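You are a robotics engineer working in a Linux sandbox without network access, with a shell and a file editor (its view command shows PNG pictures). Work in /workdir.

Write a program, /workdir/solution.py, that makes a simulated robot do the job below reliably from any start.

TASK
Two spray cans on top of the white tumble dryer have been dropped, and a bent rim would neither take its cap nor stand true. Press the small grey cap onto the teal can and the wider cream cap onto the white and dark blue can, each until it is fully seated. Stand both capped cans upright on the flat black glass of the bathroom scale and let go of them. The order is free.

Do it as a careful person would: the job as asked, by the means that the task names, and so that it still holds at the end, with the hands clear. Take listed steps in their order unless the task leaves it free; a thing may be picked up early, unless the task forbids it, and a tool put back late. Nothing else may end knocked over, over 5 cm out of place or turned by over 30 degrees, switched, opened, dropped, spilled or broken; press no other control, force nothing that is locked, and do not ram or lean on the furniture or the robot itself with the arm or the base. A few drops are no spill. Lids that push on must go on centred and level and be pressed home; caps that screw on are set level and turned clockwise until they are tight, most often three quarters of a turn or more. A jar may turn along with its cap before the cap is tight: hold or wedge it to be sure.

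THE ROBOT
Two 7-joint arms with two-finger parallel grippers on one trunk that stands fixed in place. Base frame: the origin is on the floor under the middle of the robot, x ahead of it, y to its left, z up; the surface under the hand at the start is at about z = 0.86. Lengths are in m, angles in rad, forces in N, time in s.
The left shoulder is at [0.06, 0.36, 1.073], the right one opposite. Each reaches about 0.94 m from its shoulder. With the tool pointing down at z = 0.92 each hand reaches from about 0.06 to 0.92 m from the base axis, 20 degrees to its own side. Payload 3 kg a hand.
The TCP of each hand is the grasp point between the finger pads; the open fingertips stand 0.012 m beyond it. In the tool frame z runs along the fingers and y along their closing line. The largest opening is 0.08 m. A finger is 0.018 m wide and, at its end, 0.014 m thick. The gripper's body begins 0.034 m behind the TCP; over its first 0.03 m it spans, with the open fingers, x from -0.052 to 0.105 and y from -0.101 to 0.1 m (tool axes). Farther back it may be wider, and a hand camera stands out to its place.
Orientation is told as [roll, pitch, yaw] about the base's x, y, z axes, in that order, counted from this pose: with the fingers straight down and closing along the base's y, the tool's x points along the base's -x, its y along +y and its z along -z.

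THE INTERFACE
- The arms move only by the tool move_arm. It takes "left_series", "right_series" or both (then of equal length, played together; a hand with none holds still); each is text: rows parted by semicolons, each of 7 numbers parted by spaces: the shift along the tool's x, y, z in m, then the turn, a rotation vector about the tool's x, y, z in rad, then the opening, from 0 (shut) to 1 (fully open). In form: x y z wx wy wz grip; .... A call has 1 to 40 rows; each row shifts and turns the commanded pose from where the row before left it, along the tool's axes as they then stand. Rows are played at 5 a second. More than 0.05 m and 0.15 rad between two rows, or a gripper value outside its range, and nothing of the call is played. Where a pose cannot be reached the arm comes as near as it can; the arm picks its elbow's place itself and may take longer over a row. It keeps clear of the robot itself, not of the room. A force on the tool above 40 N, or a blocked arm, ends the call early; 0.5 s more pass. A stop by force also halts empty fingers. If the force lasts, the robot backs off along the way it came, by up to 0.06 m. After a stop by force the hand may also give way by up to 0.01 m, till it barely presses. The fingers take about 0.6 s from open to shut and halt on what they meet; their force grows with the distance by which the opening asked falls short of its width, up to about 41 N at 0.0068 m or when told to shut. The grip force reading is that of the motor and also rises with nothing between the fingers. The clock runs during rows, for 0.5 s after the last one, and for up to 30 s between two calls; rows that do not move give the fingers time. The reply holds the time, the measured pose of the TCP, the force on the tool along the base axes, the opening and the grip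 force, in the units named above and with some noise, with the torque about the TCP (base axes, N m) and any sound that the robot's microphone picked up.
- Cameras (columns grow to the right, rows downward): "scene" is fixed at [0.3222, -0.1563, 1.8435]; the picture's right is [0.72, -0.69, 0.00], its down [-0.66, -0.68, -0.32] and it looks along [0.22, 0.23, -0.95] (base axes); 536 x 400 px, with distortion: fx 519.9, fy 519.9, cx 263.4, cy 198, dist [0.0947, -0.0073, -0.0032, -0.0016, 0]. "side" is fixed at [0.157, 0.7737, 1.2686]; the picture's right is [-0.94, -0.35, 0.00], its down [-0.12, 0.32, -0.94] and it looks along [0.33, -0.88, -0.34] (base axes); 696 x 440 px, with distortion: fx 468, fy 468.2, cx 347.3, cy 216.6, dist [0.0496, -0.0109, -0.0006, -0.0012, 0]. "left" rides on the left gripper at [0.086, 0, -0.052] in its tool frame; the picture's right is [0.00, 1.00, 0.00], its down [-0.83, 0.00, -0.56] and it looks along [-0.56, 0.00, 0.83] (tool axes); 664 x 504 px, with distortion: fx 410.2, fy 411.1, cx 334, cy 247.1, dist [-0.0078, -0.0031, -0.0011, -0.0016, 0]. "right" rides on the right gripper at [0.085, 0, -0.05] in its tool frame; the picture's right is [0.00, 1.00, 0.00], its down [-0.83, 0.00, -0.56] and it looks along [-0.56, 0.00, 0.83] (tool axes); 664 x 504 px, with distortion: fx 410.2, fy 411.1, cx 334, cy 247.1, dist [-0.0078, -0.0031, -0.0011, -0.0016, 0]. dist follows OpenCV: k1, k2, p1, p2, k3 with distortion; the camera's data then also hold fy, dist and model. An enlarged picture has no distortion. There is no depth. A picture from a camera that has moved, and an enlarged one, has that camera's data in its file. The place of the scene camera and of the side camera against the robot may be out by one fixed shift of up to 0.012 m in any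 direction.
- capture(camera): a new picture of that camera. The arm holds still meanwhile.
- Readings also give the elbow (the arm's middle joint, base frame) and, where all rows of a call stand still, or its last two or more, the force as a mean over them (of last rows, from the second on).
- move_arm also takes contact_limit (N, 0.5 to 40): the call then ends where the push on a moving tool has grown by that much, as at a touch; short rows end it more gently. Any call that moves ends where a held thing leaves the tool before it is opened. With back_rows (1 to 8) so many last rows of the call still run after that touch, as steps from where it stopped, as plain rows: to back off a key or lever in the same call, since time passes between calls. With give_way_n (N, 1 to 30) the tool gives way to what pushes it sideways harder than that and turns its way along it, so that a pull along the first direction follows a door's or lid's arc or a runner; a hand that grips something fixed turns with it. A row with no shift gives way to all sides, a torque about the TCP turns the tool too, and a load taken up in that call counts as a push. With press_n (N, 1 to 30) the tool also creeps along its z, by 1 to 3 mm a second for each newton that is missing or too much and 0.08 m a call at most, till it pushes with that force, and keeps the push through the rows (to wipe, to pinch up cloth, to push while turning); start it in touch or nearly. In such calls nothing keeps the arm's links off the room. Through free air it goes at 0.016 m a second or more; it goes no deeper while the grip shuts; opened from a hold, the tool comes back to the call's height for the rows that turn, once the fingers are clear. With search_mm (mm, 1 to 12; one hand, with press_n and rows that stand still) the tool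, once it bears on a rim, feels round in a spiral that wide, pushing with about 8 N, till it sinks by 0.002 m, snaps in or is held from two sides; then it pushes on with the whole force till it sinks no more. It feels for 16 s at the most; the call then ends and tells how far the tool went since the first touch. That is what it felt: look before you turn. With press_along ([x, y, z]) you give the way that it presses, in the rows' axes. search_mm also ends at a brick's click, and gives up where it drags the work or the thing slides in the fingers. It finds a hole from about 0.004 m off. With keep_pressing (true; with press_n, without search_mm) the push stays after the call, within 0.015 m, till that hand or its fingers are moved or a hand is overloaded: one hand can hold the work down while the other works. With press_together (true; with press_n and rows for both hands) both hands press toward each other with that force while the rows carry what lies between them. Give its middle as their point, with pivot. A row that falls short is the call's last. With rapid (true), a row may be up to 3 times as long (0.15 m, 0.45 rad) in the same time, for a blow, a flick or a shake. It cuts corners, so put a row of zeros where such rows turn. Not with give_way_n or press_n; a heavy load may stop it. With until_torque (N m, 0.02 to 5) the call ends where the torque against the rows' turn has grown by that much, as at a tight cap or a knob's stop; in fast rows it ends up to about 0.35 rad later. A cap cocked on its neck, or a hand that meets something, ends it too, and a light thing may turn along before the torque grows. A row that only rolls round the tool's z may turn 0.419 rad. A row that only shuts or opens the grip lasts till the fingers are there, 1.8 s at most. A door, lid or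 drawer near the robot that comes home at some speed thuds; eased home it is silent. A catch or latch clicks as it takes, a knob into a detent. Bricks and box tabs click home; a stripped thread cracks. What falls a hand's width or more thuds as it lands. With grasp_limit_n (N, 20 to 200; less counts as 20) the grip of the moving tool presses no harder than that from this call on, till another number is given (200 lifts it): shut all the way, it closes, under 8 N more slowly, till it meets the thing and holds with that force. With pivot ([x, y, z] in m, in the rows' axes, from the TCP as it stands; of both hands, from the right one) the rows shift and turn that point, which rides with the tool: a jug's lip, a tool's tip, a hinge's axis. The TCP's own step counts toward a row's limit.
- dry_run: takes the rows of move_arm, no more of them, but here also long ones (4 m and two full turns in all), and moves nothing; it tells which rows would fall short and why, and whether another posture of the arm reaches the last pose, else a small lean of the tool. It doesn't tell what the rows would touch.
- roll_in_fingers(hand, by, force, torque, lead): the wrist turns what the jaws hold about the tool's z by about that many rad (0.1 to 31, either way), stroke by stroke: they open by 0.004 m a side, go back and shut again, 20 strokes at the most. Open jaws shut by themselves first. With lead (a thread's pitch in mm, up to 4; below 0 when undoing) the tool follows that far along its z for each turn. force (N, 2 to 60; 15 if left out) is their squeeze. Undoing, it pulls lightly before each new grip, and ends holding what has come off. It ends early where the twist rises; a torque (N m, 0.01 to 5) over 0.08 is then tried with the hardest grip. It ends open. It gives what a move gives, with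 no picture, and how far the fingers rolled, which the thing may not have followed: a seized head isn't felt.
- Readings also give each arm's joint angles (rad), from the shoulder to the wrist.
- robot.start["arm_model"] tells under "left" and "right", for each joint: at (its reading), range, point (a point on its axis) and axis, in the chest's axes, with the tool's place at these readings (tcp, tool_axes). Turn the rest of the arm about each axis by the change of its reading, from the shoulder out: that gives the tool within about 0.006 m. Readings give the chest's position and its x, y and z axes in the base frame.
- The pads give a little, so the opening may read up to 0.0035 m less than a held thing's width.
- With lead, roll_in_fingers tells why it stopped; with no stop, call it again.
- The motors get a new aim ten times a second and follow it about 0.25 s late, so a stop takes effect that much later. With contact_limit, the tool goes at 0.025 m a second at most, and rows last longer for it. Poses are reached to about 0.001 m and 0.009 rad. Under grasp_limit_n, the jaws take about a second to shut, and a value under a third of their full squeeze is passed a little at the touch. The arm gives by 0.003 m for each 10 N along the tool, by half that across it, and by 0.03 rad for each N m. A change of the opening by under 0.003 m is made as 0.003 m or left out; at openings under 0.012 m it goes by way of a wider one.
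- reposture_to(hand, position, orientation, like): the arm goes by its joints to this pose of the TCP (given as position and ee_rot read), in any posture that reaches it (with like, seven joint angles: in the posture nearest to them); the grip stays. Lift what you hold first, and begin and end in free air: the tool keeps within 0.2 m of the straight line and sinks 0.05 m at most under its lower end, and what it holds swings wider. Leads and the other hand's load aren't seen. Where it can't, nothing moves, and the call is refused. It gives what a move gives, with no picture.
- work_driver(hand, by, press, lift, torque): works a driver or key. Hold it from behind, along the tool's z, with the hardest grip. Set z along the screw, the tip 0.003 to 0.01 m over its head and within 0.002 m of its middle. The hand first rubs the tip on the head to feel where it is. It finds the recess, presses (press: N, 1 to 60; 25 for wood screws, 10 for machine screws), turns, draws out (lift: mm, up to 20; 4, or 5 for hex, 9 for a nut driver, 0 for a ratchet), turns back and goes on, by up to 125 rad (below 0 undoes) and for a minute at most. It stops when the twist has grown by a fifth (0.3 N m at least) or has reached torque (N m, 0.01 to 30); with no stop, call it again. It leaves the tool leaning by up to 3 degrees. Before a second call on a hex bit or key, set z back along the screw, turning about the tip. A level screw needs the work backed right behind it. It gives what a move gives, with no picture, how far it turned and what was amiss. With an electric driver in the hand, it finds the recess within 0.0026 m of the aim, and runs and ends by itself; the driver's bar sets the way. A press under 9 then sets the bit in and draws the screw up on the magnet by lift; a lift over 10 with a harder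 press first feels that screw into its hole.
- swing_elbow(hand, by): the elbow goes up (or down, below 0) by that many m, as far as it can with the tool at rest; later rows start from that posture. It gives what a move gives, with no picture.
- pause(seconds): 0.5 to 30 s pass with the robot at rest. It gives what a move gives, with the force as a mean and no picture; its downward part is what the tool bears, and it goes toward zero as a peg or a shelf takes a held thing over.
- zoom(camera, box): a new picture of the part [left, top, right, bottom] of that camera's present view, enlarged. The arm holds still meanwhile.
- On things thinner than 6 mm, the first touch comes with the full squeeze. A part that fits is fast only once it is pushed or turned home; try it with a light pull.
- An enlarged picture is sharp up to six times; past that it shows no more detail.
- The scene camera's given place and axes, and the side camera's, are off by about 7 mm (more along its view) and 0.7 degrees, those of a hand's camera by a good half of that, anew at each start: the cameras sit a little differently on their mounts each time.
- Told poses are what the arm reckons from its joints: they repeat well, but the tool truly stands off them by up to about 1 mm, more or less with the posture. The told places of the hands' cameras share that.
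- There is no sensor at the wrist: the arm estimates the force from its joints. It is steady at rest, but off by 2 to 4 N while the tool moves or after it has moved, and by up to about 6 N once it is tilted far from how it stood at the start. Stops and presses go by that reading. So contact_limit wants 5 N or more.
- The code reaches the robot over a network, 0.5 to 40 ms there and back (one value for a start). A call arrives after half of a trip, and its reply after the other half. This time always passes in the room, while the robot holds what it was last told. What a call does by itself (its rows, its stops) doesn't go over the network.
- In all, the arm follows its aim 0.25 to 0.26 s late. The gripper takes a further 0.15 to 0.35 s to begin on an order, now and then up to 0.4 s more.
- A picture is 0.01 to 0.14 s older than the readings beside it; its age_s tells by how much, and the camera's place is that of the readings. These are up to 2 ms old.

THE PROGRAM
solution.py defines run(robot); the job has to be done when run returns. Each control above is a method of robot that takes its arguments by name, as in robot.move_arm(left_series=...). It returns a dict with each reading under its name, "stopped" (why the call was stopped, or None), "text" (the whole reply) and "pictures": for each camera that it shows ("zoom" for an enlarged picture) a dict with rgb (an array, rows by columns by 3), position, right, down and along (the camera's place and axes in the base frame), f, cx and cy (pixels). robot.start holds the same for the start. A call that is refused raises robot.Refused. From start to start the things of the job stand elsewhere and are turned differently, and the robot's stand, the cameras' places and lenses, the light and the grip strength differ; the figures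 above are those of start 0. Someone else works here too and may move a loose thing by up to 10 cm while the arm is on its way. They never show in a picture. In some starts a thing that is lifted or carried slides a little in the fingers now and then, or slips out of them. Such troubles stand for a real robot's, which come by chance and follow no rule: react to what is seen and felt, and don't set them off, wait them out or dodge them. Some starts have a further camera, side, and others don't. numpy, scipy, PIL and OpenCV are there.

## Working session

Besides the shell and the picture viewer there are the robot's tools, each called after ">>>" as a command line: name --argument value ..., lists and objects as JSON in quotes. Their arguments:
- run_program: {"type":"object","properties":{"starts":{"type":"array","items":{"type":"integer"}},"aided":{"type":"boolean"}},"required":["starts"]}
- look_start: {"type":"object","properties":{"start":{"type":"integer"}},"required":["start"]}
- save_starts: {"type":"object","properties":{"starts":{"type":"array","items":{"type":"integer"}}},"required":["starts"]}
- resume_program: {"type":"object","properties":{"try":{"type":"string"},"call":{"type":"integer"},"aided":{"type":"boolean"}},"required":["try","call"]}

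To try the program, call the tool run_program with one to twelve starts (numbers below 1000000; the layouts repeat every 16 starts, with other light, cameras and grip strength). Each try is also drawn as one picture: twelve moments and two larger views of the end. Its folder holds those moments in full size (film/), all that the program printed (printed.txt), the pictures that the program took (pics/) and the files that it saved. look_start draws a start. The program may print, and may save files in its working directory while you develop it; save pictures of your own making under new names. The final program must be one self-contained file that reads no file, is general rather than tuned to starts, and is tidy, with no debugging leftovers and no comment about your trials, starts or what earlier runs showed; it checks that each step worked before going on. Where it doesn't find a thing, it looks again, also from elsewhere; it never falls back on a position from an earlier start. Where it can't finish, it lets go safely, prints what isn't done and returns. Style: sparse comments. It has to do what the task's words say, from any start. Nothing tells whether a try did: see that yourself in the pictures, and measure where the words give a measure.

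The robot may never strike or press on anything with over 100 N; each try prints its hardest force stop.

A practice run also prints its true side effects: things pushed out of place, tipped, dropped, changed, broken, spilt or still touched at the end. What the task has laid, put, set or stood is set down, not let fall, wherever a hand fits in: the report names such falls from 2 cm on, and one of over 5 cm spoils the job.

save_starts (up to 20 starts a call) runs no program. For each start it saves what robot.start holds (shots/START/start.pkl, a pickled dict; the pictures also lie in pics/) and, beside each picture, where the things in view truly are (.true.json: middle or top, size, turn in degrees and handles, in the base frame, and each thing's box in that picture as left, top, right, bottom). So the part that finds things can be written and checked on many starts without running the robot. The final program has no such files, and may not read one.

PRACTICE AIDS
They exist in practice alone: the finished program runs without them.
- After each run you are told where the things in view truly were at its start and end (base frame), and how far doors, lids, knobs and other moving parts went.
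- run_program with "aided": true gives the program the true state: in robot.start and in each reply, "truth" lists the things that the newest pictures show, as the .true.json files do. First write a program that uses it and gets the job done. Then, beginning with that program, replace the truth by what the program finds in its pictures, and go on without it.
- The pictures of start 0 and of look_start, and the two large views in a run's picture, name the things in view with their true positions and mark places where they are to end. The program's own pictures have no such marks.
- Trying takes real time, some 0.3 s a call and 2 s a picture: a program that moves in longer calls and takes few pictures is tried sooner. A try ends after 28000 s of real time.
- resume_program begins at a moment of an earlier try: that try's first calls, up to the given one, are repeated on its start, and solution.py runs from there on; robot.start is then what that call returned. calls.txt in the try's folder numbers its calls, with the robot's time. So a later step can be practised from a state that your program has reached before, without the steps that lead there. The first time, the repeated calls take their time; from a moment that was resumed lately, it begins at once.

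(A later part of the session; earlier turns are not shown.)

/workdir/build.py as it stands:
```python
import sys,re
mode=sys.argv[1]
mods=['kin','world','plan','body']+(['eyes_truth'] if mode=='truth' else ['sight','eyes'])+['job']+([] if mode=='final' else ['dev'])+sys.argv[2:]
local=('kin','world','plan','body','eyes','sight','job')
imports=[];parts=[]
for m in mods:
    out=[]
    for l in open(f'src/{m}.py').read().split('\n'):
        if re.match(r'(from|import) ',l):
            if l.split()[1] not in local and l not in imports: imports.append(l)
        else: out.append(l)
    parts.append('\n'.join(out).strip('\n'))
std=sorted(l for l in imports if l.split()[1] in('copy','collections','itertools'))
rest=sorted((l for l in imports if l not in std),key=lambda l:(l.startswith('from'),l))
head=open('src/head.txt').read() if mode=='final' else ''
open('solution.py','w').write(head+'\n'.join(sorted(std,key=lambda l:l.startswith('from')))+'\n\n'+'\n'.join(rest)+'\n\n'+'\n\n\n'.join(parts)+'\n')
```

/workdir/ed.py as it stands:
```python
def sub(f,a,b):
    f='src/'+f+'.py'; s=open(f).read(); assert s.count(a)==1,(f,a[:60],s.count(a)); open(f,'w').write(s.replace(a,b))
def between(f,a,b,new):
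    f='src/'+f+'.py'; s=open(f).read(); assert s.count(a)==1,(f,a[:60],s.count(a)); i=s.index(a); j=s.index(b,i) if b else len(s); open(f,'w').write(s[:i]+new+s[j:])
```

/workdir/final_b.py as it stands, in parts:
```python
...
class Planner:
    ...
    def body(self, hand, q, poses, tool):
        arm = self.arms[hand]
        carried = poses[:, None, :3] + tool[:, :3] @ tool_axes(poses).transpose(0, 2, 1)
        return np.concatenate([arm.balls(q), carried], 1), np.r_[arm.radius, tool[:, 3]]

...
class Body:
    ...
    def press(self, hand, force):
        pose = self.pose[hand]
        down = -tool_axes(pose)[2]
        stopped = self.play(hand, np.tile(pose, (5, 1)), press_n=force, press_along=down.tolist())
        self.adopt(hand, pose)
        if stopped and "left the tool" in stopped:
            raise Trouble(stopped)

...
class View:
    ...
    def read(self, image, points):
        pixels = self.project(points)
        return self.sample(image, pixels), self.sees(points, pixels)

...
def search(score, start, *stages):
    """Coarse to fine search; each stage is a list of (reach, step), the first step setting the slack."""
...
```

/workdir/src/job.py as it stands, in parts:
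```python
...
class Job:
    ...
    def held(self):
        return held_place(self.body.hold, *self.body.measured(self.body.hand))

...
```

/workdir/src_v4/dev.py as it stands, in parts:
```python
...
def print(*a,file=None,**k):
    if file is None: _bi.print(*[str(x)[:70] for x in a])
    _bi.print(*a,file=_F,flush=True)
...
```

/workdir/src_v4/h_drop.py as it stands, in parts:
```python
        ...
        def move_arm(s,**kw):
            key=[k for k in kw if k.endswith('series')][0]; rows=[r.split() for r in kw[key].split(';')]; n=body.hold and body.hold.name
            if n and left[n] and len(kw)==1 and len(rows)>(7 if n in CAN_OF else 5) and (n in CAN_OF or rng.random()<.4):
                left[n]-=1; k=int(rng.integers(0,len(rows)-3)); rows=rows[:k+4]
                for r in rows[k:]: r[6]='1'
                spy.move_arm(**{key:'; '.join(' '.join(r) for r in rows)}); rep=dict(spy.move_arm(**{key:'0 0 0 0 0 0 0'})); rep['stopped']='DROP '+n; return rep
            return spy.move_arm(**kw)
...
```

View /workdir/runs/027_start1022/film.png

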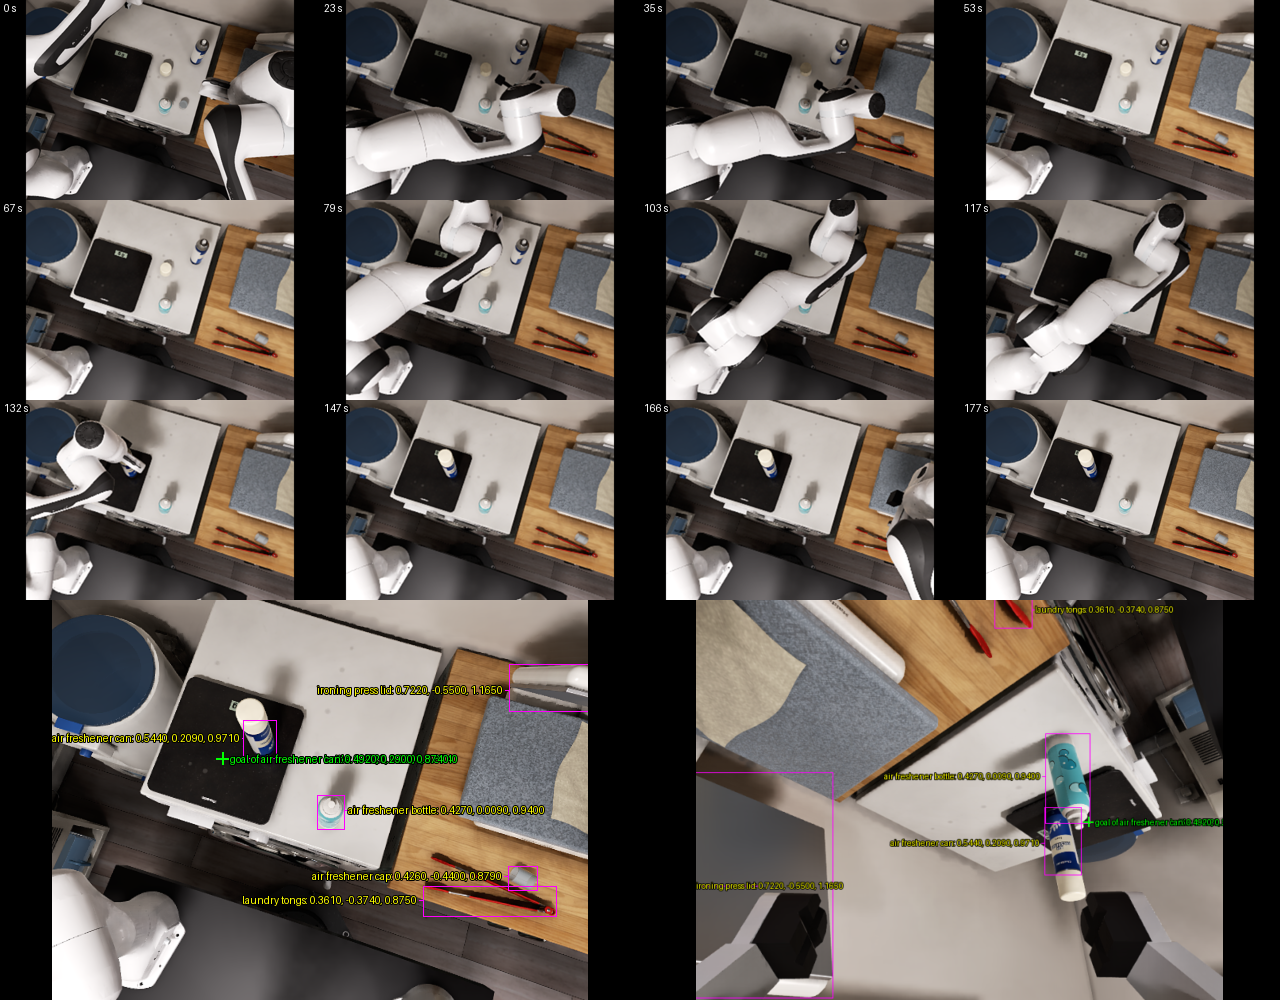

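```bash
cd /workdir && ls runs/027_start1014 && cut -c1-200 runs/027_start1014/calls.txt | head -112; ls runs/027_start1014/pics | head -80 | tr '\n' ' '
```

```text
calls.txt
film
film.png
pics
printed.txt
solution.py
1 3.5 s move_arm
2 7.8 s move_arm
3 9.3 s pause
4 9.3 s capture
5 9.4 s capture
6 22.7 s move_arm
7 22.8 s capture
8 22.9 s capture
9 25.0 s move_arm
10 25.0 s capture
11 25.1 s capture
12 27.0 s move_arm
13 29.6 s move_arm
14 31.2 s move_arm
15 32.9 s move_arm
16 36.5 s move_arm
17 36.6 s capture
18 36.7 s capture
19 39.1 s move_arm
20 40.5 s move_arm
21 46.7 s move_arm
22 48.2 s move_arm
23 49.8 s move_arm
24 51.7 s move_arm
25 52.7 s move_arm
26 54.2 s pause
27 55.9 s move_arm
28 62.2 s move_arm
29 62.2 s capture
30 62.3 s capture
31 70.2 s move_arm
32 70.3 s capture
33 70.4 s capture
34 72.0 s move_arm
35 74.5 s move_arm
36 76.4 s move_arm
37 78.1 s move_arm
38 78.2 s capture
39 80.4 s move_arm
40 80.4 s capture
41 82.7 s move_arm
42 82.8 s capture
43 85.1 s move_arm
44 85.2 s capture
45 87.5 s move_arm
46 87.5 s capture
47 89.9 s move_arm
48 90.0 s capture
49 90.4 s capture
50 90.5 s capture
51 94.7 s move_arm
52 95.8 s move_arm
53 97.6 s move_arm
54 97.6 s capture
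55 97.7 s capture
56 105.1 s move_arm
57 110.4 s move_arm
58 110.5 s capture
59 110.6 s capture
60 113.9 s move_arm
61 113.9 s capture
62 114.0 s capture
63 116.3 s move_arm
64 118.9 s move_arm
65 120.7 s move_arm
66 122.5 s move_arm
67 126.6 s move_arm
68 126.6 s capture
69 126.7 s capture
70 128.8 s move_arm
71 130.1 s move_arm
72 135.7 s move_arm
73 137.2 s move_arm
74 138.8 s move_arm
75 140.3 s move_arm
76 142.1 s move_arm
77 142.1 s capture
78 142.2 s capture
79 148.5 s move_arm
80 152.0 s move_arm
81 152.0 s capture
82 152.1 s capture
83 153.7 s move_arm
84 156.3 s move_arm
85 157.8 s move_arm
86 159.6 s move_arm
87 159.6 s capture
88 162.2 s move_arm
89 162.2 s capture
90 164.6 s move_arm
91 164.7 s capture
92 167.0 s move_arm
93 167.0 s capture
94 169.5 s move_arm
95 169.5 s capture
96 171.9 s move_arm
97 172.0 s capture
98 172.5 s capture
99 172.6 s capture
100 176.7 s move_arm
101 177.8 s move_arm
102 179.6 s move_arm
103 179.6 s capture
104 179.7 s capture
105 181.5 s pause
106 186.4 s move_arm
107 186.4 s capture
108 186.5 s capture
000_left.json 000_left.png 000_right.json 000_right.png 000_scene.json 000_scene.png 000_side.json 000_side.png 005_right.json 005_right.png 006_left.json 006_left.png 009_right.json 009_right.png 010_left.json 010_left.png 012_right.json 012_right.png 013_left.json 013_left.png 021_right.json 021_right.png 022_left.json 022_left.png 036_right.json 036_right.png 037_left.json 037_left.png 040_right.json 040_right.png 041_left.json 041_left.png 047_right.json 047_right.png 049_right.json 049_right.png 052_right.json 052_right.png 054_right.json 054_right.png 056_right.json 056_right.png 059_right.json 059_right.png 060_right.json 060_right.png 061_left.json 061_left.png 066_right.json 066_right.png 067_left.json 067_left.png 071_left.json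 071_left.png 072_right.json 072_right.png 075_left.json 075_left.png 076_right.json 076_right.png 083_left.json 083_left.png 084_right.json 084_right.png 094_left.json 094_left.png 095_right.json 095_right.png 099_right.json 099_right.png 100_left.json 100_left.png 106_right.json 106_right.png 108_right.json 108_right.png 110_right.json 110_right.png 113_right.json 113_right.png 
```

```bash
cd /workdir && python build.py dev
```

```text
(no output)
```

>>> run_program --starts '[1014,1021,1022]' --aided true

```text
start 1014: the program ran to its end; ended at 175 s after 106 calls; force stops 0; side effects: none; picture: runs/028_start1014/film.png
truly, at the start (base frame, m): air freshener bottle middle [0.564, -0.139, 0.94], turned -87.0 degrees; bathroom scale pan top [0.649, 0.24, 0.874], turned 90.0 degrees; air freshener can middle [0.844, -0.096, 0.947], turned 122.0 degrees; air freshener nozzle middle [0.564, -0.139, 1.041], slid to -0.0 (shut 0.0, open 0.004); bathroom scale middle [0.667, 0.24, 0.862], turned 90.0 degrees; lid middle [0.767, 0.01, 0.876], turned 90.0 degrees; air freshener cap middle [0.47, -0.12, 0.87], turned 90.0 degrees; laundry tongs middle [0.36, -0.424, 0.875], turned 90.0 degrees; ironing press lid middle [0.722, -0.6, 1.165], turned to 61.7 degrees (shut 0.0, open 62.0); wash booster bottle middle [0.812, -0.179, 1.516], turned -88.0 degrees
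truly, at the end (base frame, m): air freshener bottle middle [0.591, 0.16, 0.964], turned -82.0 degrees; bathroom scale pan top [0.649, 0.24, 0.874], turned 90.0 degrees; air freshener can middle [0.699, 0.159, 0.971], turned 128.0 degrees; laundry tongs middle [0.36, -0.424, 0.875], turned 90.0 degrees
truly, parts that move: air freshener nozzle slides from 0 (shut) to 4 (open) mm: -0 at the start, -0 to -0 on the way, -0 at the end; ironing press lid turns from 0 (shut) to 62 (open) degrees: 61.7 at the start, 61.7 to 61.7 on the way, 61.7 at the end; tumble dryer power button slides from 0 (shut) to 2 (open) mm: -0 at the start, -0 to -0 on the way, -0 at the end; tumble dryer water tank slides from 0 (shut) to 200 (open) mm: 0 at the start, 0 to 0 on the way, 0 at the end; tumble dryer start button slides from 0 (shut) to 2 (open) mm: -0 at the start, -0 to -0 on the way, -0 at the end; tumble dryer program dial turns from 0 (shut) to 315 (open) degrees: -0 at the start, -0 to -0 on the way, -0 at the end

start 1021: the program ran to its end; ended at 165 s after 101 calls; force stops 0; side effects: none; picture: runs/028_start1021/film.png
truly, at the start (base frame, m): air freshener bottle middle [0.486, -0.013, 0.94], turned -76.0 degrees; bathroom scale pan top [0.7, 0.24, 0.874], turned 90.0 degrees; air freshener can middle [0.652, -0.072, 0.947], turned -82.0 degrees; air freshener nozzle middle [0.486, -0.013, 1.041], slid to -0.0 (shut 0.0, open 0.004); air freshener cap middle [0.52, -0.12, 0.87], turned 90.0 degrees; laundry tongs middle [0.411, -0.424, 0.875], turned 90.0 degrees; ironing press lid middle [0.772, -0.6, 1.165], turned to 61.7 degrees (shut 0.0, open 62.0); bathroom scale middle [0.718, 0.24, 0.862], turned 90.0 degrees; linen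 napkin middle [0.696, -0.596, 0.971], its own corners [[0.811, -0.724, 0.971], [0.82, -0.49, 0.972], [0.598, -0.476, 0.971], [0.588, -0.711, 0.972]], 100% lying open; ironing press middle [0.73, -0.6, 0.945], turned -90.0 degrees
truly, at the end (base frame, m): air freshener bottle middle [0.636, 0.165, 0.964], turned -68.0 degrees; bathroom scale pan top [0.7, 0.24, 0.874], turned 90.0 degrees; air freshener can middle [0.746, 0.165, 0.971], turned -76.0 degrees; laundry tongs middle [0.411, -0.424, 0.875], turned 90.0 degrees
truly, parts that move: air freshener nozzle slides from 0 (shut) to 4 (open) mm: -0 at the start, -0 to -0 on the way, -0 at the end; ironing press lid turns from 0 (shut) to 62 (open) degrees: 61.7 at the start, 61.7 to 61.7 on the way, 61.7 at the end; tumble dryer power button slides from 0 (shut) to 2 (open) mm: -0 at the start, -0 to -0 on the way, -0 at the end; tumble dryer start button slides from 0 (shut) to 2 (open) mm: -0 at the start, -0 to -0 on the way, -0 at the end; tumble dryer program dial turns from 0 (shut) to 315 (open) degrees: -0 at the start, -0 to -0 on the way, -0 at the end; tumble dryer water tank slides from 0 (shut) to 200 (open) mm: 0 at the start, 0 to 0 on the way, 0 at the end

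start 1022: the program ran to its end; ended at 158 s after 103 calls; force stops 0; side effects: none; picture: runs/028_start1022/film.png
truly, at the start (base frame, m): air freshener bottle middle [0.427, 0.009, 0.94], turned 175.0 degrees; bathroom scale pan top [0.492, 0.29, 0.874], turned 90.0 degrees; air freshener can middle [0.713, -0.066, 0.947], turned -10.0 degrees; air freshener nozzle middle [0.427, 0.009, 1.041], slid to -0.0 (shut 0.0, open 0.004); air freshener cap middle [0.47, -0.07, 0.87], turned 90.0 degrees; bathroom scale middle [0.51, 0.29, 0.862], turned 90.0 degrees; laundry tongs middle [0.361, -0.374, 0.875], turned 90.0 degrees; lid middle [0.61, 0.06, 0.876], turned 90.0 degrees
truly, at the end (base frame, m): air freshener bottle middle [0.434, 0.211, 0.964], turned -177.0 degrees; bathroom scale pan top [0.492, 0.29, 0.874], turned 90.0 degrees; air freshener can middle [0.544, 0.212, 0.971], turned 1.0 degrees; laundry tongs middle [0.361, -0.374, 0.875], turned 90.0 degrees; air freshener cap middle [0.434, 0.211, 1.067], turned 160.0 degrees; air freshener nozzle middle [0.434, 0.211, 1.065], slid to -0.0 (shut 0.0, open 0.004); ironing press lid middle [0.722, -0.55, 1.165], turned to 61.7 degrees (shut 0.0, open 62.0)
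truly, parts that move: air freshener nozzle slides from 0 (shut) to 4 (open) mm: -0 at the start, -0 to -0 on the way, -0 at the end; ironing press lid turns from 0 (shut) to 62 (open) degrees: 61.7 at the start, 61.7 to 61.7 on the way, 61.7 at the end; tumble dryer start button slides from 0 (shut) to 2 (open) mm: -0 at the start, -0 to -0 on the way, -0 at the end; tumble dryer power button slides from 0 (shut) to 2 (open) mm: -0 at the start, -0 to -0 on the way, -0 at the end; tumble dryer program dial turns from 0 (shut) to 315 (open) degrees: -0 at the start, -0 to -0 on the way, -0 at the end; tumble dryer water tank slides from 0 (shut) to 200 (open) mm: 0 at the start, 0 to 0 on the way, 0 at the end
```

```bash
cd /workdir && sed -n 1,34p runs/028_start1014/trace.txt | cut -c1-220; cat > solution.py <<'E'
def run(robot):
    print(robot.start["text"])
E
```

```text
1 begin/move r 3.4 [0.3296, -0.3996, 1.2994] [-0.0, -0.35, 0.85] F [2.5, -0.7, -0.2] g 0.08 0.0 
2 begin/move l 7.7 [0.3298, 0.5596, 1.3002] [-0.0, -0.35, -0.85] F [-0.4, -2.6, -0.3] g 0.08 0.1 
3 _run_module_as_main/_run_code/recover/wait r 9.3 [0.3297, -0.4, 1.2994] [-0.0, -0.35, 0.85] F [-0.8, 0.0, -1.7] g 0.08 0.1 
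    SURVEY ('missing', [], [0.666, 0.24, 0.874], ['teal can [0.563, -0.14, 0.95] e[-1.1, -1.2, 9.5] t0', 'blue can [0.842, -0.099, 0.948] e[-2.0, -2.6, 0.5] t0', 'cream cap [0.767, 0.006, 0.876] e[0.1, -3.5, 0.0] t0', 'g
    NEXT_STEP ('cream cap', 'right', -35, [0.767, 0.006, 0.886, 2.578, -0.611], [0.842, -0.099, 1.05, 2.682, -0.611], np.float64(4.9))
6 take/travel/move r 23.5 [0.7672, 0.006, 1.0847] [0.0, 0.61, 2.58] F [0.7, -0.5, -0.1] g 0.08 0.0 
    CHECK None
9 take/travel/move r 25.8 [0.7671, 0.0065, 0.946] [0.0, 0.61, 2.58] F [1.1, -0.9, 1.1] g 0.08 0.1 
    CHECK cream cap [0.768, 0.009, 0.876] e[0.5, -0.7, 0.0] t0
12 take/move r 27.9 [0.7677, 0.0092, 0.9217] [0.0, 0.61, 2.58] F [-0.1, -0.5, 1.0] g 0.08 0.0 
13 take/feel r 30.4 [0.7675, 0.0095, 0.8856] [-0.01, 0.61, 2.58] F [-0.4, 1.0, 0.8] g 0.08 0.2 
14 _run_code/take/fingers r 32.1 [0.7679, 0.0089, 0.8856] [-0.01, 0.61, 2.57] F [-0.7, -0.7, 0.3] g 0.0506 33.2 
15 take/rise/move r 33.8 [0.7675, 0.0091, 0.9043] [-0.01, 0.61, 2.57] F [-0.6, 0.5, 0.0] g 0.0506 32.9 
16 cap/approach/travel/move r 37.3 [0.7748, -0.0977, 1.1037] [0.0, 0.61, 2.68] F [1.3, 0.9, 0.2] g 0.0506 33.0 
    CHECK blue can [0.844, -0.096, 0.948] e[0.2, -0.4, 0.5] t0
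    HELD ('cream cap [0.774, -0.098, 1.094] e[0.3, -0.5, -0.4] t0', 'd', [-0.3, 0.0, 0.4], 'tip', 0.0)
19 cap/approach/move r 39.9 [0.8446, -0.0959, 1.1035] [0.0, 0.61, 2.68] F [1.2, 0.9, 0.7] g 0.0506 33.1 
20 cap/approach/move r 41.2 [0.8446, -0.096, 1.0955] [0.0, 0.61, 2.68] F [1.1, 1.0, 2.8] g 0.0506 33.3 
21 cap/lower/feel r 47.2 [0.8448, -0.0963, 1.0504] [-0.0, 0.61, 2.68] F [2.1, -0.1, 5.5] g 0.0559 32.8 
22 cap/lower/feel r 48.7 [0.8446, -0.0964, 1.0505] [-0.0, 0.61, 2.68] F [1.9, -2.5, 1.0] g 0.0559 33.2 ['stopped in row 5 (right hand): the force on the tool changed by as much as was asked; the ']
23 cap/press r 50.2 [0.8446, -0.0962, 1.0502] [-0.0, 0.62, 2.68] F [1.2, -2.1, 14.2] g 0.0559 32.8 
24 cap/press r 51.8 [0.8449, -0.0967, 1.049] [-0.0, 0.62, 2.68] F [1.9, -4.0, 21.3] g 0.0559 32.6 ['heard: snap']
25 cap/let_go/fingers r 53.3 [0.8449, -0.0962, 1.048] [-0.0, 0.62, 2.68] F [1.1, 0.1, 0.7] g 0.0798 0.0 
26 cap/let_go/rise/move r 55.1 [0.8457, -0.0969, 1.0888] [0.01, 0.61, 2.69] F [0.5, 0.2, -1.0] g 0.0798 0.1 
    CHECK blue can [0.844, -0.096, 0.948] e[0.2, -0.4, 0.5] t0
    NEXT_STEP ('blue can', 'right', -35, [0.844, -0.096, 1.05, 2.944, -0.611], [0.701, 0.16, 1.074, 3.042, -0.611], np.float64(3.3))
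29 take/travel/move r 57.7 [0.8441, -0.0954, 1.1107] [0.01, 0.62, 2.95] F [1.3, -0.3, 1.8] g 0.0798 0.1 
    CHECK blue can [0.845, -0.096, 0.948] e[1.0, -0.4, 0.5] t0
32 take/move r 59.5 [0.8447, -0.0961, 1.0855] [-0.0, 0.61, 2.94] F [-0.6, -0.9, 3.4] g 0.0798 0.0 
33 take/feel r 62.1 [0.8453, -0.0962, 1.0498] [-0.0, 0.61, 2.94] F [-0.1, 0.4, 2.0] g 0.0798 0.1 
34 _run_code/take/fingers r 63.7 [0.8452, -0.0963, 1.0497] [-0.0, 0.61, 2.94] F [-0.2, 0.0, 1.9] g 0.0568 33.2 
35 take/rise/move r 65.6 [0.8452, -0.0968, 1.0684] [-0.0, 0.61, 2.94] F [0.0, 0.9, -1.8] g 0.0568 32.6 
    HELD ('blue can [0.845, -0.096, 0.965] e[1.1, -0.4, -0.5] t0', 'd', [-0.4, 0.0, 0.6], 'tip', 0.0)
37 shift/move r 68.2 [0.8174, -0.0473, 1.0685] [0.01, 0.61, 2.96] F [1.8, -0.7, -2.9] g 0.0568 33.0 
```

>>> resume_program --try "027_start1014" --call 24

```text
start 1014: the program ran to its end; ended at 52 s after 0 calls; force stops 0; side effects: none; picture: runs/029_start1014/film.png
truly, at the start (base frame, m): air freshener bottle middle [0.564, -0.139, 0.94], turned -87.0 degrees; bathroom scale pan top [0.649, 0.24, 0.874], turned 90.0 degrees; air freshener can middle [0.844, -0.096, 0.947], turned 122.0 degrees; air freshener nozzle middle [0.564, -0.139, 1.041], slid to -0.0 (shut 0.0, open 0.004); bathroom scale middle [0.667, 0.24, 0.862], turned 90.0 degrees; lid middle [0.767, 0.01, 0.876], turned 90.0 degrees; air freshener cap middle [0.47, -0.12, 0.87], turned 90.0 degrees; laundry tongs middle [0.36, -0.424, 0.875], turned 90.0 degrees; ironing press lid middle [0.722, -0.6, 1.165], turned to 61.7 degrees (shut 0.0, open 62.0); wash booster bottle middle [0.812, -0.179, 1.516], turned -88.0 degrees
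truly, at the end (base frame, m): air freshener bottle middle [0.564, -0.139, 0.94], turned -87.0 degrees; bathroom scale pan top [0.649, 0.24, 0.874], turned 90.0 degrees; air freshener can middle [0.844, -0.096, 0.947], turned 122.0 degrees; lid middle [0.844, -0.096, 1.04], turned 97.0 degrees; air freshener nozzle middle [0.564, -0.139, 1.041], slid to -0.0 (shut 0.0, open 0.004); air freshener cap middle [0.47, -0.12, 0.87], turned 90.0 degrees; bathroom scale middle [0.667, 0.24, 0.862], turned 90.0 degrees
truly, parts that move: air freshener nozzle slides from 0 (shut) to 4 (open) mm: -0 at the start, -0 to -0 on the way, -0 at the end; ironing press lid turns from 0 (shut) to 62 (open) degrees: 61.7 at the start, 61.7 to 61.7 on the way, 61.7 at the end
time_s: 51.7
left_position: [0.3296, 0.5597, 1.2998]
left_ee_rot: [0.0, -0.349, -0.847]
left_force: [-0.4, -0.7, -1.0]
left_mean force: [-0.37, -0.62, -1.05]
left_torque: [-0.09, -0.1, 0.09]
left_finger_gap: 0.08
left_grasp_force: 0.0
left_joint angles: [0.339, -0.974, -0.637, 2.122, -0.23, 1.667, -1.005]
left_elbow: [-0.135, 0.4809, 1.3049]
right_position: [0.8452, -0.0963, 1.0499]
right_ee_rot: [-0.002, 0.61, 2.683]
right_force: [0.4, -1.8, 0.0]
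right_mean force: [0.01, -1.96, 0.18]
right_torque: [0.29, 0.2, 0.11]
right_finger_gap: 0.0798
right_grasp_force: 0.0
right_joint angles: [0.497, 0.766, -0.161, 1.147, -0.452, 0.869, -2.047]
right_elbow: [0.3101, -0.239, 1.2439]
right joints allow a turn about the tool's z of: [4.538, -1.745]
chest position: [0.0, 0.0001, 1.0729]
chest axes: [[1.0, 0.0, 0.0], [0.0, 1.0, 0.0], [0.0, 0.0, 1.0]]
```

>>> resume_program --try "027_start1014" --call 25

```text
start 1014: the program ran to its end; ended at 53 s after 0 calls; force stops 1, the hardest at 40 N; side effects: polish aerosol/cap is still touched; picture: runs/030_start1014/film.png
truly, at the start (base frame, m): air freshener bottle middle [0.564, -0.139, 0.94], turned -87.0 degrees; bathroom scale pan top [0.649, 0.24, 0.874], turned 90.0 degrees; air freshener can middle [0.844, -0.096, 0.947], turned 122.0 degrees; air freshener nozzle middle [0.564, -0.139, 1.041], slid to -0.0 (shut 0.0, open 0.004); bathroom scale middle [0.667, 0.24, 0.862], turned 90.0 degrees; lid middle [0.767, 0.01, 0.876], turned 90.0 degrees; air freshener cap middle [0.47, -0.12, 0.87], turned 90.0 degrees; laundry tongs middle [0.36, -0.424, 0.875], turned 90.0 degrees; ironing press lid middle [0.722, -0.6, 1.165], turned to 61.7 degrees (shut 0.0, open 62.0); wash booster bottle middle [0.812, -0.179, 1.516], turned -88.0 degrees
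truly, at the end (base frame, m): air freshener bottle middle [0.564, -0.139, 0.94], turned -87.0 degrees; bathroom scale pan top [0.649, 0.24, 0.874], turned 90.0 degrees; air freshener can middle [0.844, -0.096, 0.948], turned 122.0 degrees; lid middle [0.844, -0.096, 1.04], turned 97.0 degrees; air freshener nozzle middle [0.564, -0.139, 1.041], slid to -0.0 (shut 0.0, open 0.004); air freshener cap middle [0.47, -0.12, 0.87], turned 90.0 degrees; bathroom scale middle [0.667, 0.24, 0.862], turned 90.0 degrees
truly, parts that move: air freshener nozzle slides from 0 (shut) to 4 (open) mm: -0 at the start, -0 to -0 on the way, -0 at the end; ironing press lid turns from 0 (shut) to 62 (open) degrees: 61.7 at the start, 61.7 to 61.7 on the way, 61.7 at the end
time_s: 52.7
left_position: [0.3296, 0.5597, 1.2998]
left_ee_rot: [0.0, -0.349, -0.847]
left_force: [0.6, -1.6, -1.0]
left_torque: [-0.05, -0.02, 0.2]
left_finger_gap: 0.08
left_grasp_force: 0.0
left_joint angles: [0.339, -0.974, -0.637, 2.122, -0.23, 1.667, -1.005]
left_elbow: [-0.135, 0.481, 1.305]
right_position: [0.8447, -0.0962, 1.0423]
right_ee_rot: [0.002, 0.609, 2.682]
right_force: [0.5, 0.4, 2.9]
right_torque: [0.05, 0.33, -0.09]
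right_finger_gap: 0.0798
right_grasp_force: 0.0
right_joint angles: [0.497, 0.771, -0.161, 1.155, -0.454, 0.86, -2.042]
right_elbow: [0.311, -0.2391, 1.243]
right joints allow a turn about the tool's z of: [4.538, -1.745]
chest position: [0.0, 0.0001, 1.0729]
chest axes: [[1.0, 0.0, 0.0], [0.0, 1.0, 0.0], [0.0, 0.0, 1.0]]
stops so far: 1, the hardest at 40 N
stopped in row 3 (right hand): the force on the tool passed its limit at 40 N (the readings are from after the stop); the commanded pose is now the measured one
```

```bash
cd /workdir && cat > solution.py <<'E'
def show(tag, r):
    print(tag, r["time_s"], r["right_position"], r["right_force"], [l for l in r["text"].split("\n") if not l.startswith(("left_", "right_", "chest", "time_s", "right joints"))])
def run(robot):
    import numpy as np
    show("start", robot.start)
    down = [-np.sin(-0.611) * -1 * -1, 0, np.cos(0.611)]
    from scipy.spatial.transform import Rotation as R
    axes = R.from_euler("xyz", robot.start["right_ee_rot"]).as_matrix() @ np.diag([-1., 1, -1])
    down = (-axes[2]).tolist()
    still = "; ".join(["0 0 0 0 0 0 0"] * 5)
    show("p14", robot.move_arm(right_series=still, press_n=14, press_along=down))
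    show("p22", robot.move_arm(right_series=still, press_n=22, press_along=down))
    show("pause", robot.pause(seconds=1))
    show("still", robot.move_arm(right_series="0 0 0 0 0 0 0; 0 0 0 0 0 0 0"))
    show("open", robot.move_arm(right_series="0 0 0 0 0 0 1", grasp_limit_n=45))
    up = axes[2] * 0.02
    show("up20", robot.move_arm(right_series="%f %f %f 0 0 0 1" % tuple(up)))
    show("up20", robot.move_arm(right_series="%f %f %f 0 0 0 1" % tuple(up)))
E
grep -h -A3 "snap" runs/025_*/trace.txt | grep -E "press|rise|fingers" | awk '{print $2,$7}' | tr -d ']' | paste - - - | head -30
```

```text
cap/press 1.0475	cap/let_go/fingers 1.0476	cap/let_go/rise/move 1.0902
cap/press 1.0448	cap/let_go/fingers 1.045	cap/let_go/rise/move 1.0847
cap/press 1.0508	cap/let_go/fingers 1.0508	cap/let_go/rise/move 1.0914
cap/press 1.045	cap/let_go/fingers 1.0443	cap/let_go/rise/move 1.0841
cap/press 1.0481	cap/let_go/fingers 1.048	cap/let_go/rise/move 1.0909
cap/press 1.0463	cap/let_go/fingers 1.0458	cap/let_go/rise/move 1.0872
cap/press 1.0479	cap/let_go/fingers 1.0477	cap/let_go/rise/move 1.0904
cap/press 1.0524	cap/let_go/fingers 1.0522	cap/let_go/rise/move 1.0906
cap/press 1.05	cap/let_go/fingers 1.0499	cap/let_go/rise/move 1.087
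cap/press 1.0505	cap/let_go/fingers 1.0504	cap/let_go/rise/move 1.0973
cap/press 1.0451	cap/let_go/fingers 1.0452	cap/let_go/rise/move 1.0861
cap/press 1.0477	cap/let_go/fingers 1.0476	cap/let_go/rise/move 1.0897
cap/press 1.0409	cap/let_go/fingers 1.0409	cap/let_go/rise/move 1.0838
cap/press 1.0479	cap/let_go/fingers 1.0479	cap/let_go/rise/move 1.0969
cap/press 1.0476	cap/let_go/fingers 1.0475	cap/let_go/rise/move 1.0896
cap/press 1.0583	cap/let_go/fingers 1.0583	cap/let_go/rise/move 1.108
cap/press 1.0498	cap/let_go/fingers 1.0497	cap/let_go/rise/move 1.0886
cap/press 1.0546	cap/let_go/fingers 1.0546	cap/let_go/rise/move 1.1011
cap/press 1.0474	cap/let_go/fingers 1.0473	cap/let_go/rise/move 1.0898
cap/press 1.0574	cap/let_go/fingers 1.0574	cap/let_go/rise/move 1.1052
cap/press 1.055	cap/let_go/fingers 1.055	cap/let_go/rise/move 1.1033
cap/press 1.0549	cap/let_go/fingers 1.0549	cap/let_go/rise/move 1.1036
cap/press 1.0461	cap/let_go/fingers 1.0461	cap/let_go/rise/move 1.093
cap/press 1.0473	cap/let_go/fingers 1.0473	cap/let_go/rise/move 1.0925
```

>>> resume_program --try "027_start1014" --call 21

```text
start 1014: the program ran to its end; ended at 56 s after 7 calls; force stops 0; side effects: none; picture: runs/031_start1014/film.png
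truly, at the start (base frame, m): air freshener bottle middle [0.564, -0.139, 0.94], turned -87.0 degrees; bathroom scale pan top [0.649, 0.24, 0.874], turned 90.0 degrees; air freshener can middle [0.844, -0.096, 0.947], turned 122.0 degrees; air freshener nozzle middle [0.564, -0.139, 1.041], slid to -0.0 (shut 0.0, open 0.004); bathroom scale middle [0.667, 0.24, 0.862], turned 90.0 degrees; lid middle [0.767, 0.01, 0.876], turned 90.0 degrees; air freshener cap middle [0.47, -0.12, 0.87], turned 90.0 degrees; laundry tongs middle [0.36, -0.424, 0.875], turned 90.0 degrees; ironing press lid middle [0.722, -0.6, 1.165], turned to 61.7 degrees (shut 0.0, open 62.0); wash booster bottle middle [0.812, -0.179, 1.516], turned -88.0 degrees
truly, at the end (base frame, m): air freshener bottle middle [0.564, -0.139, 0.94], turned -87.0 degrees; bathroom scale pan top [0.649, 0.24, 0.874], turned 90.0 degrees; air freshener can middle [0.844, -0.096, 0.947], turned 122.0 degrees; lid middle [0.844, -0.096, 1.04], turned 97.0 degrees; air freshener nozzle middle [0.564, -0.139, 1.041], slid to -0.0 (shut 0.0, open 0.004); air freshener cap middle [0.47, -0.12, 0.87], turned 90.0 degrees; bathroom scale middle [0.667, 0.24, 0.862], turned 90.0 degrees; wash booster bottle middle [0.812, -0.179, 1.516], turned -88.0 degrees
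truly, parts that move: air freshener nozzle slides from 0 (shut) to 4 (open) mm: -0 at the start, -0 to -0 on the way, -0 at the end; ironing press lid turns from 0 (shut) to 62 (open) degrees: 61.7 at the start, 61.7 to 61.7 on the way, 61.7 at the end
start 46.7 [0.8447, -0.0963, 1.0513] [-0.1, -0.9, -0.4] ["stopped in row 27 (right hand): the force on the tool changed by as much as was asked; the commanded pose now lies on the row's line, as far along as the tool got"]
p14 48.4 [0.8449, -0.0964, 1.0509] [-1.5, -1.2, 13.7] []
p22 50.0 [0.8447, -0.0965, 1.0503] [1.1, -2.2, 21.9] ['heard: snap']
pause 51.5 [0.8447, -0.0965, 1.0502] [0.6, -2.4, 21.7] []
still 52.5 [0.8447, -0.0965, 1.0502] [0.5, -2.5, 21.9] []
open 54.0 [0.8456, -0.0961, 1.0495] [0.6, -0.6, 0.1] []
up20 54.7 [0.8457, -0.096, 1.0545] [0.3, 0.2, -0.8] []
up20 55.5 [0.8459, -0.0966, 1.0732] [0.9, 0.8, -0.5] []
```

```bash
cd /workdir && python - <<'E'
s=open('solution.py').read()
s=s.replace('''    show("pause", robot.pause(seconds=1))
    show("still", robot.move_arm(right_series="0 0 0 0 0 0 0; 0 0 0 0 0 0 0"))
''','''    show("p4", robot.move_arm(right_series=still, press_n=4, press_along=down))
''').replace('''    show("up20", robot.move_arm(right_series="%f %f %f 0 0 0 1" % tuple(up)))
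    show("up20",''','''    show("up1", robot.move_arm(right_series="%f %f %f 0 0 0 1" % tuple(up/20)))
    show("up20", robot.move_arm(right_series="%f %f %f 0 0 0 1" % tuple(up)))
    show("up20",''')
open('solution.py','w').write(s)
E
```

```text
(no output)
```

>>> resume_program --try "027_start1014" --call 21

```text
start 1014: the program ran to its end; ended at 56 s after 7 calls; force stops 0; side effects: none; picture: runs/032_start1014/film.png
truly, at the start (base frame, m): air freshener bottle middle [0.564, -0.139, 0.94], turned -87.0 degrees; bathroom scale pan top [0.649, 0.24, 0.874], turned 90.0 degrees; air freshener can middle [0.844, -0.096, 0.947], turned 122.0 degrees; air freshener nozzle middle [0.564, -0.139, 1.041], slid to -0.0 (shut 0.0, open 0.004); bathroom scale middle [0.667, 0.24, 0.862], turned 90.0 degrees; lid middle [0.767, 0.01, 0.876], turned 90.0 degrees; air freshener cap middle [0.47, -0.12, 0.87], turned 90.0 degrees; laundry tongs middle [0.36, -0.424, 0.875], turned 90.0 degrees; ironing press lid middle [0.722, -0.6, 1.165], turned to 61.7 degrees (shut 0.0, open 62.0); wash booster bottle middle [0.812, -0.179, 1.516], turned -88.0 degrees
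truly, at the end (base frame, m): air freshener bottle middle [0.564, -0.139, 0.94], turned -87.0 degrees; bathroom scale pan top [0.649, 0.24, 0.874], turned 90.0 degrees; air freshener can middle [0.844, -0.096, 0.947], turned 122.0 degrees; lid middle [0.844, -0.096, 1.04], turned 97.0 degrees; air freshener nozzle middle [0.564, -0.139, 1.041], slid to -0.0 (shut 0.0, open 0.004); wash booster bottle middle [0.812, -0.179, 1.516], turned -88.0 degrees; air freshener cap middle [0.47, -0.12, 0.87], turned 90.0 degrees; bathroom scale middle [0.667, 0.24, 0.862], turned 90.0 degrees
truly, parts that move: air freshener nozzle slides from 0 (shut) to 4 (open) mm: -0 at the start, -0 to -0 on the way, -0 at the end; ironing press lid turns from 0 (shut) to 62 (open) degrees: 61.7 at the start, 61.7 to 61.7 on the way, 61.7 at the end
start 46.7 [0.8447, -0.0963, 1.0513] [-0.1, -0.9, -0.4] ["stopped in row 27 (right hand): the force on the tool changed by as much as was asked; the commanded pose now lies on the row's line, as far along as the tool got"]
p14 48.5 [0.8448, -0.0963, 1.0509] [-0.3, -1.5, 14.8] []
p22 50.0 [0.8448, -0.0965, 1.0502] [-3.6, -3.0, 22.3] ['heard: snap']
p4 51.6 [0.845, -0.0964, 1.0503] [-1.5, -0.8, 4.4] []
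open 53.1 [0.845, -0.0964, 1.0503] [-0.7, -0.4, 0.6] []
up1 53.9 [0.8453, -0.0966, 1.0489] [-0.2, -0.1, -0.4] []
up20 54.8 [0.8451, -0.0966, 1.0678] [0.2, 0.2, 0.2] []
up20 55.5 [0.8455, -0.0972, 1.0881] [0.5, 0.9, -0.8] []
```

```bash
cd /workdir && python - <<'E'
from ed import sub
sub('job','''        snapped, place = "snap" in body.heard, self.held()
''','''        # The push outlasts its call, so it is eased off before the fingers open.
        body.press(hand, 5)
        snapped, place = "snap" in body.heard, self.held()
''')
E
python build.py final
python - <<'E'
import glob,re,os
n=0;rows=[]
for r in sorted(glob.glob('/workdir/runs/*')):
    if not os.path.exists(r+'/printed.txt') or not os.path.exists(r+'/solution.py'): continue
    s=open(r+'/solution.py').read()
    if 'class Eyes' not in s: continue
    if 'def _harness' in s and 'MOVED' not in s: continue
    n+=1
    p=open(r+'/printed.txt').read()
    if 'left the tool' in p or 'Not done' in p:
        t=open(r+'/trace.txt').read() if os.path.exists(r+'/trace.txt') else ''
        w=[(l.split()[1],re.search(r'\[([^]]*)\]',l)[1],re.search(r'row (\d+)',l)[1]) for l in t.split('\n') if 'left the tool' in l and l[:1].isdigit()]
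        print(r[14:],'FAIL' if 'Not done' in p else 'ok',w)
print(n)
E
```

```text
008_start106 ok [('shift/bring/move', '0.6243, 0.2369, 1.0891', '28')]
015_start140 ok [('cap/approach/travel/move', '0.4701, -0.1201, 1.0404', '8')]
015_start16 ok [('shift/move', '0.4835, 0.097, 1.09', '7')]
018_start310 ok [('shift/move', '0.4337, 0.0612, 0.9722', '25'), ('cap/approach/travel/move', '0.7074, -0.0676, 1.1085', '30')]
021_start1008 FAIL []
023_start356 FAIL [('cap/approach/travel/move', '0.7114, 0.0101, 1.093', '10')]
024_start360 ok [('shift/move', '0.4485, 0.1454, 1.0825', '6')]
025_start379 ok [('cap/approach/travel/move', '0.8622, 0.0608, 0.998', '5'), ('shift/move', '0.5669, 0.2309, 1.086', '6')]
025_start381 ok [('shift/move', '0.5636, 0.069, 1.0815', '7')]
027_start1022 FAIL []
93
```

```bash
cd /workdir && python build.py final && python -c "import solution" && grep -n -B4 -A4 "outlasts" solution.py && md5sum solution.py && cp solution.py final_c.py
```

```text
1626-            if "snap" not in body.heard:
1627-                body.press(hand, force)
1628-        if "snap" not in body.heard:
1629-            body.feel(hand, shifted(body.pose[hand], -0.008 * UP), 0.0005, 12)
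1630:        # The push outlasts its call, so it is eased off before the fingers open.
1631-        body.press(hand, 5)
1632-        snapped, place = "snap" in body.heard, self.held()
1633-        if snapped:
1634-            world.capped.add(can)
c4ec4ba098a321081c011f809829c2f1  solution.py
```

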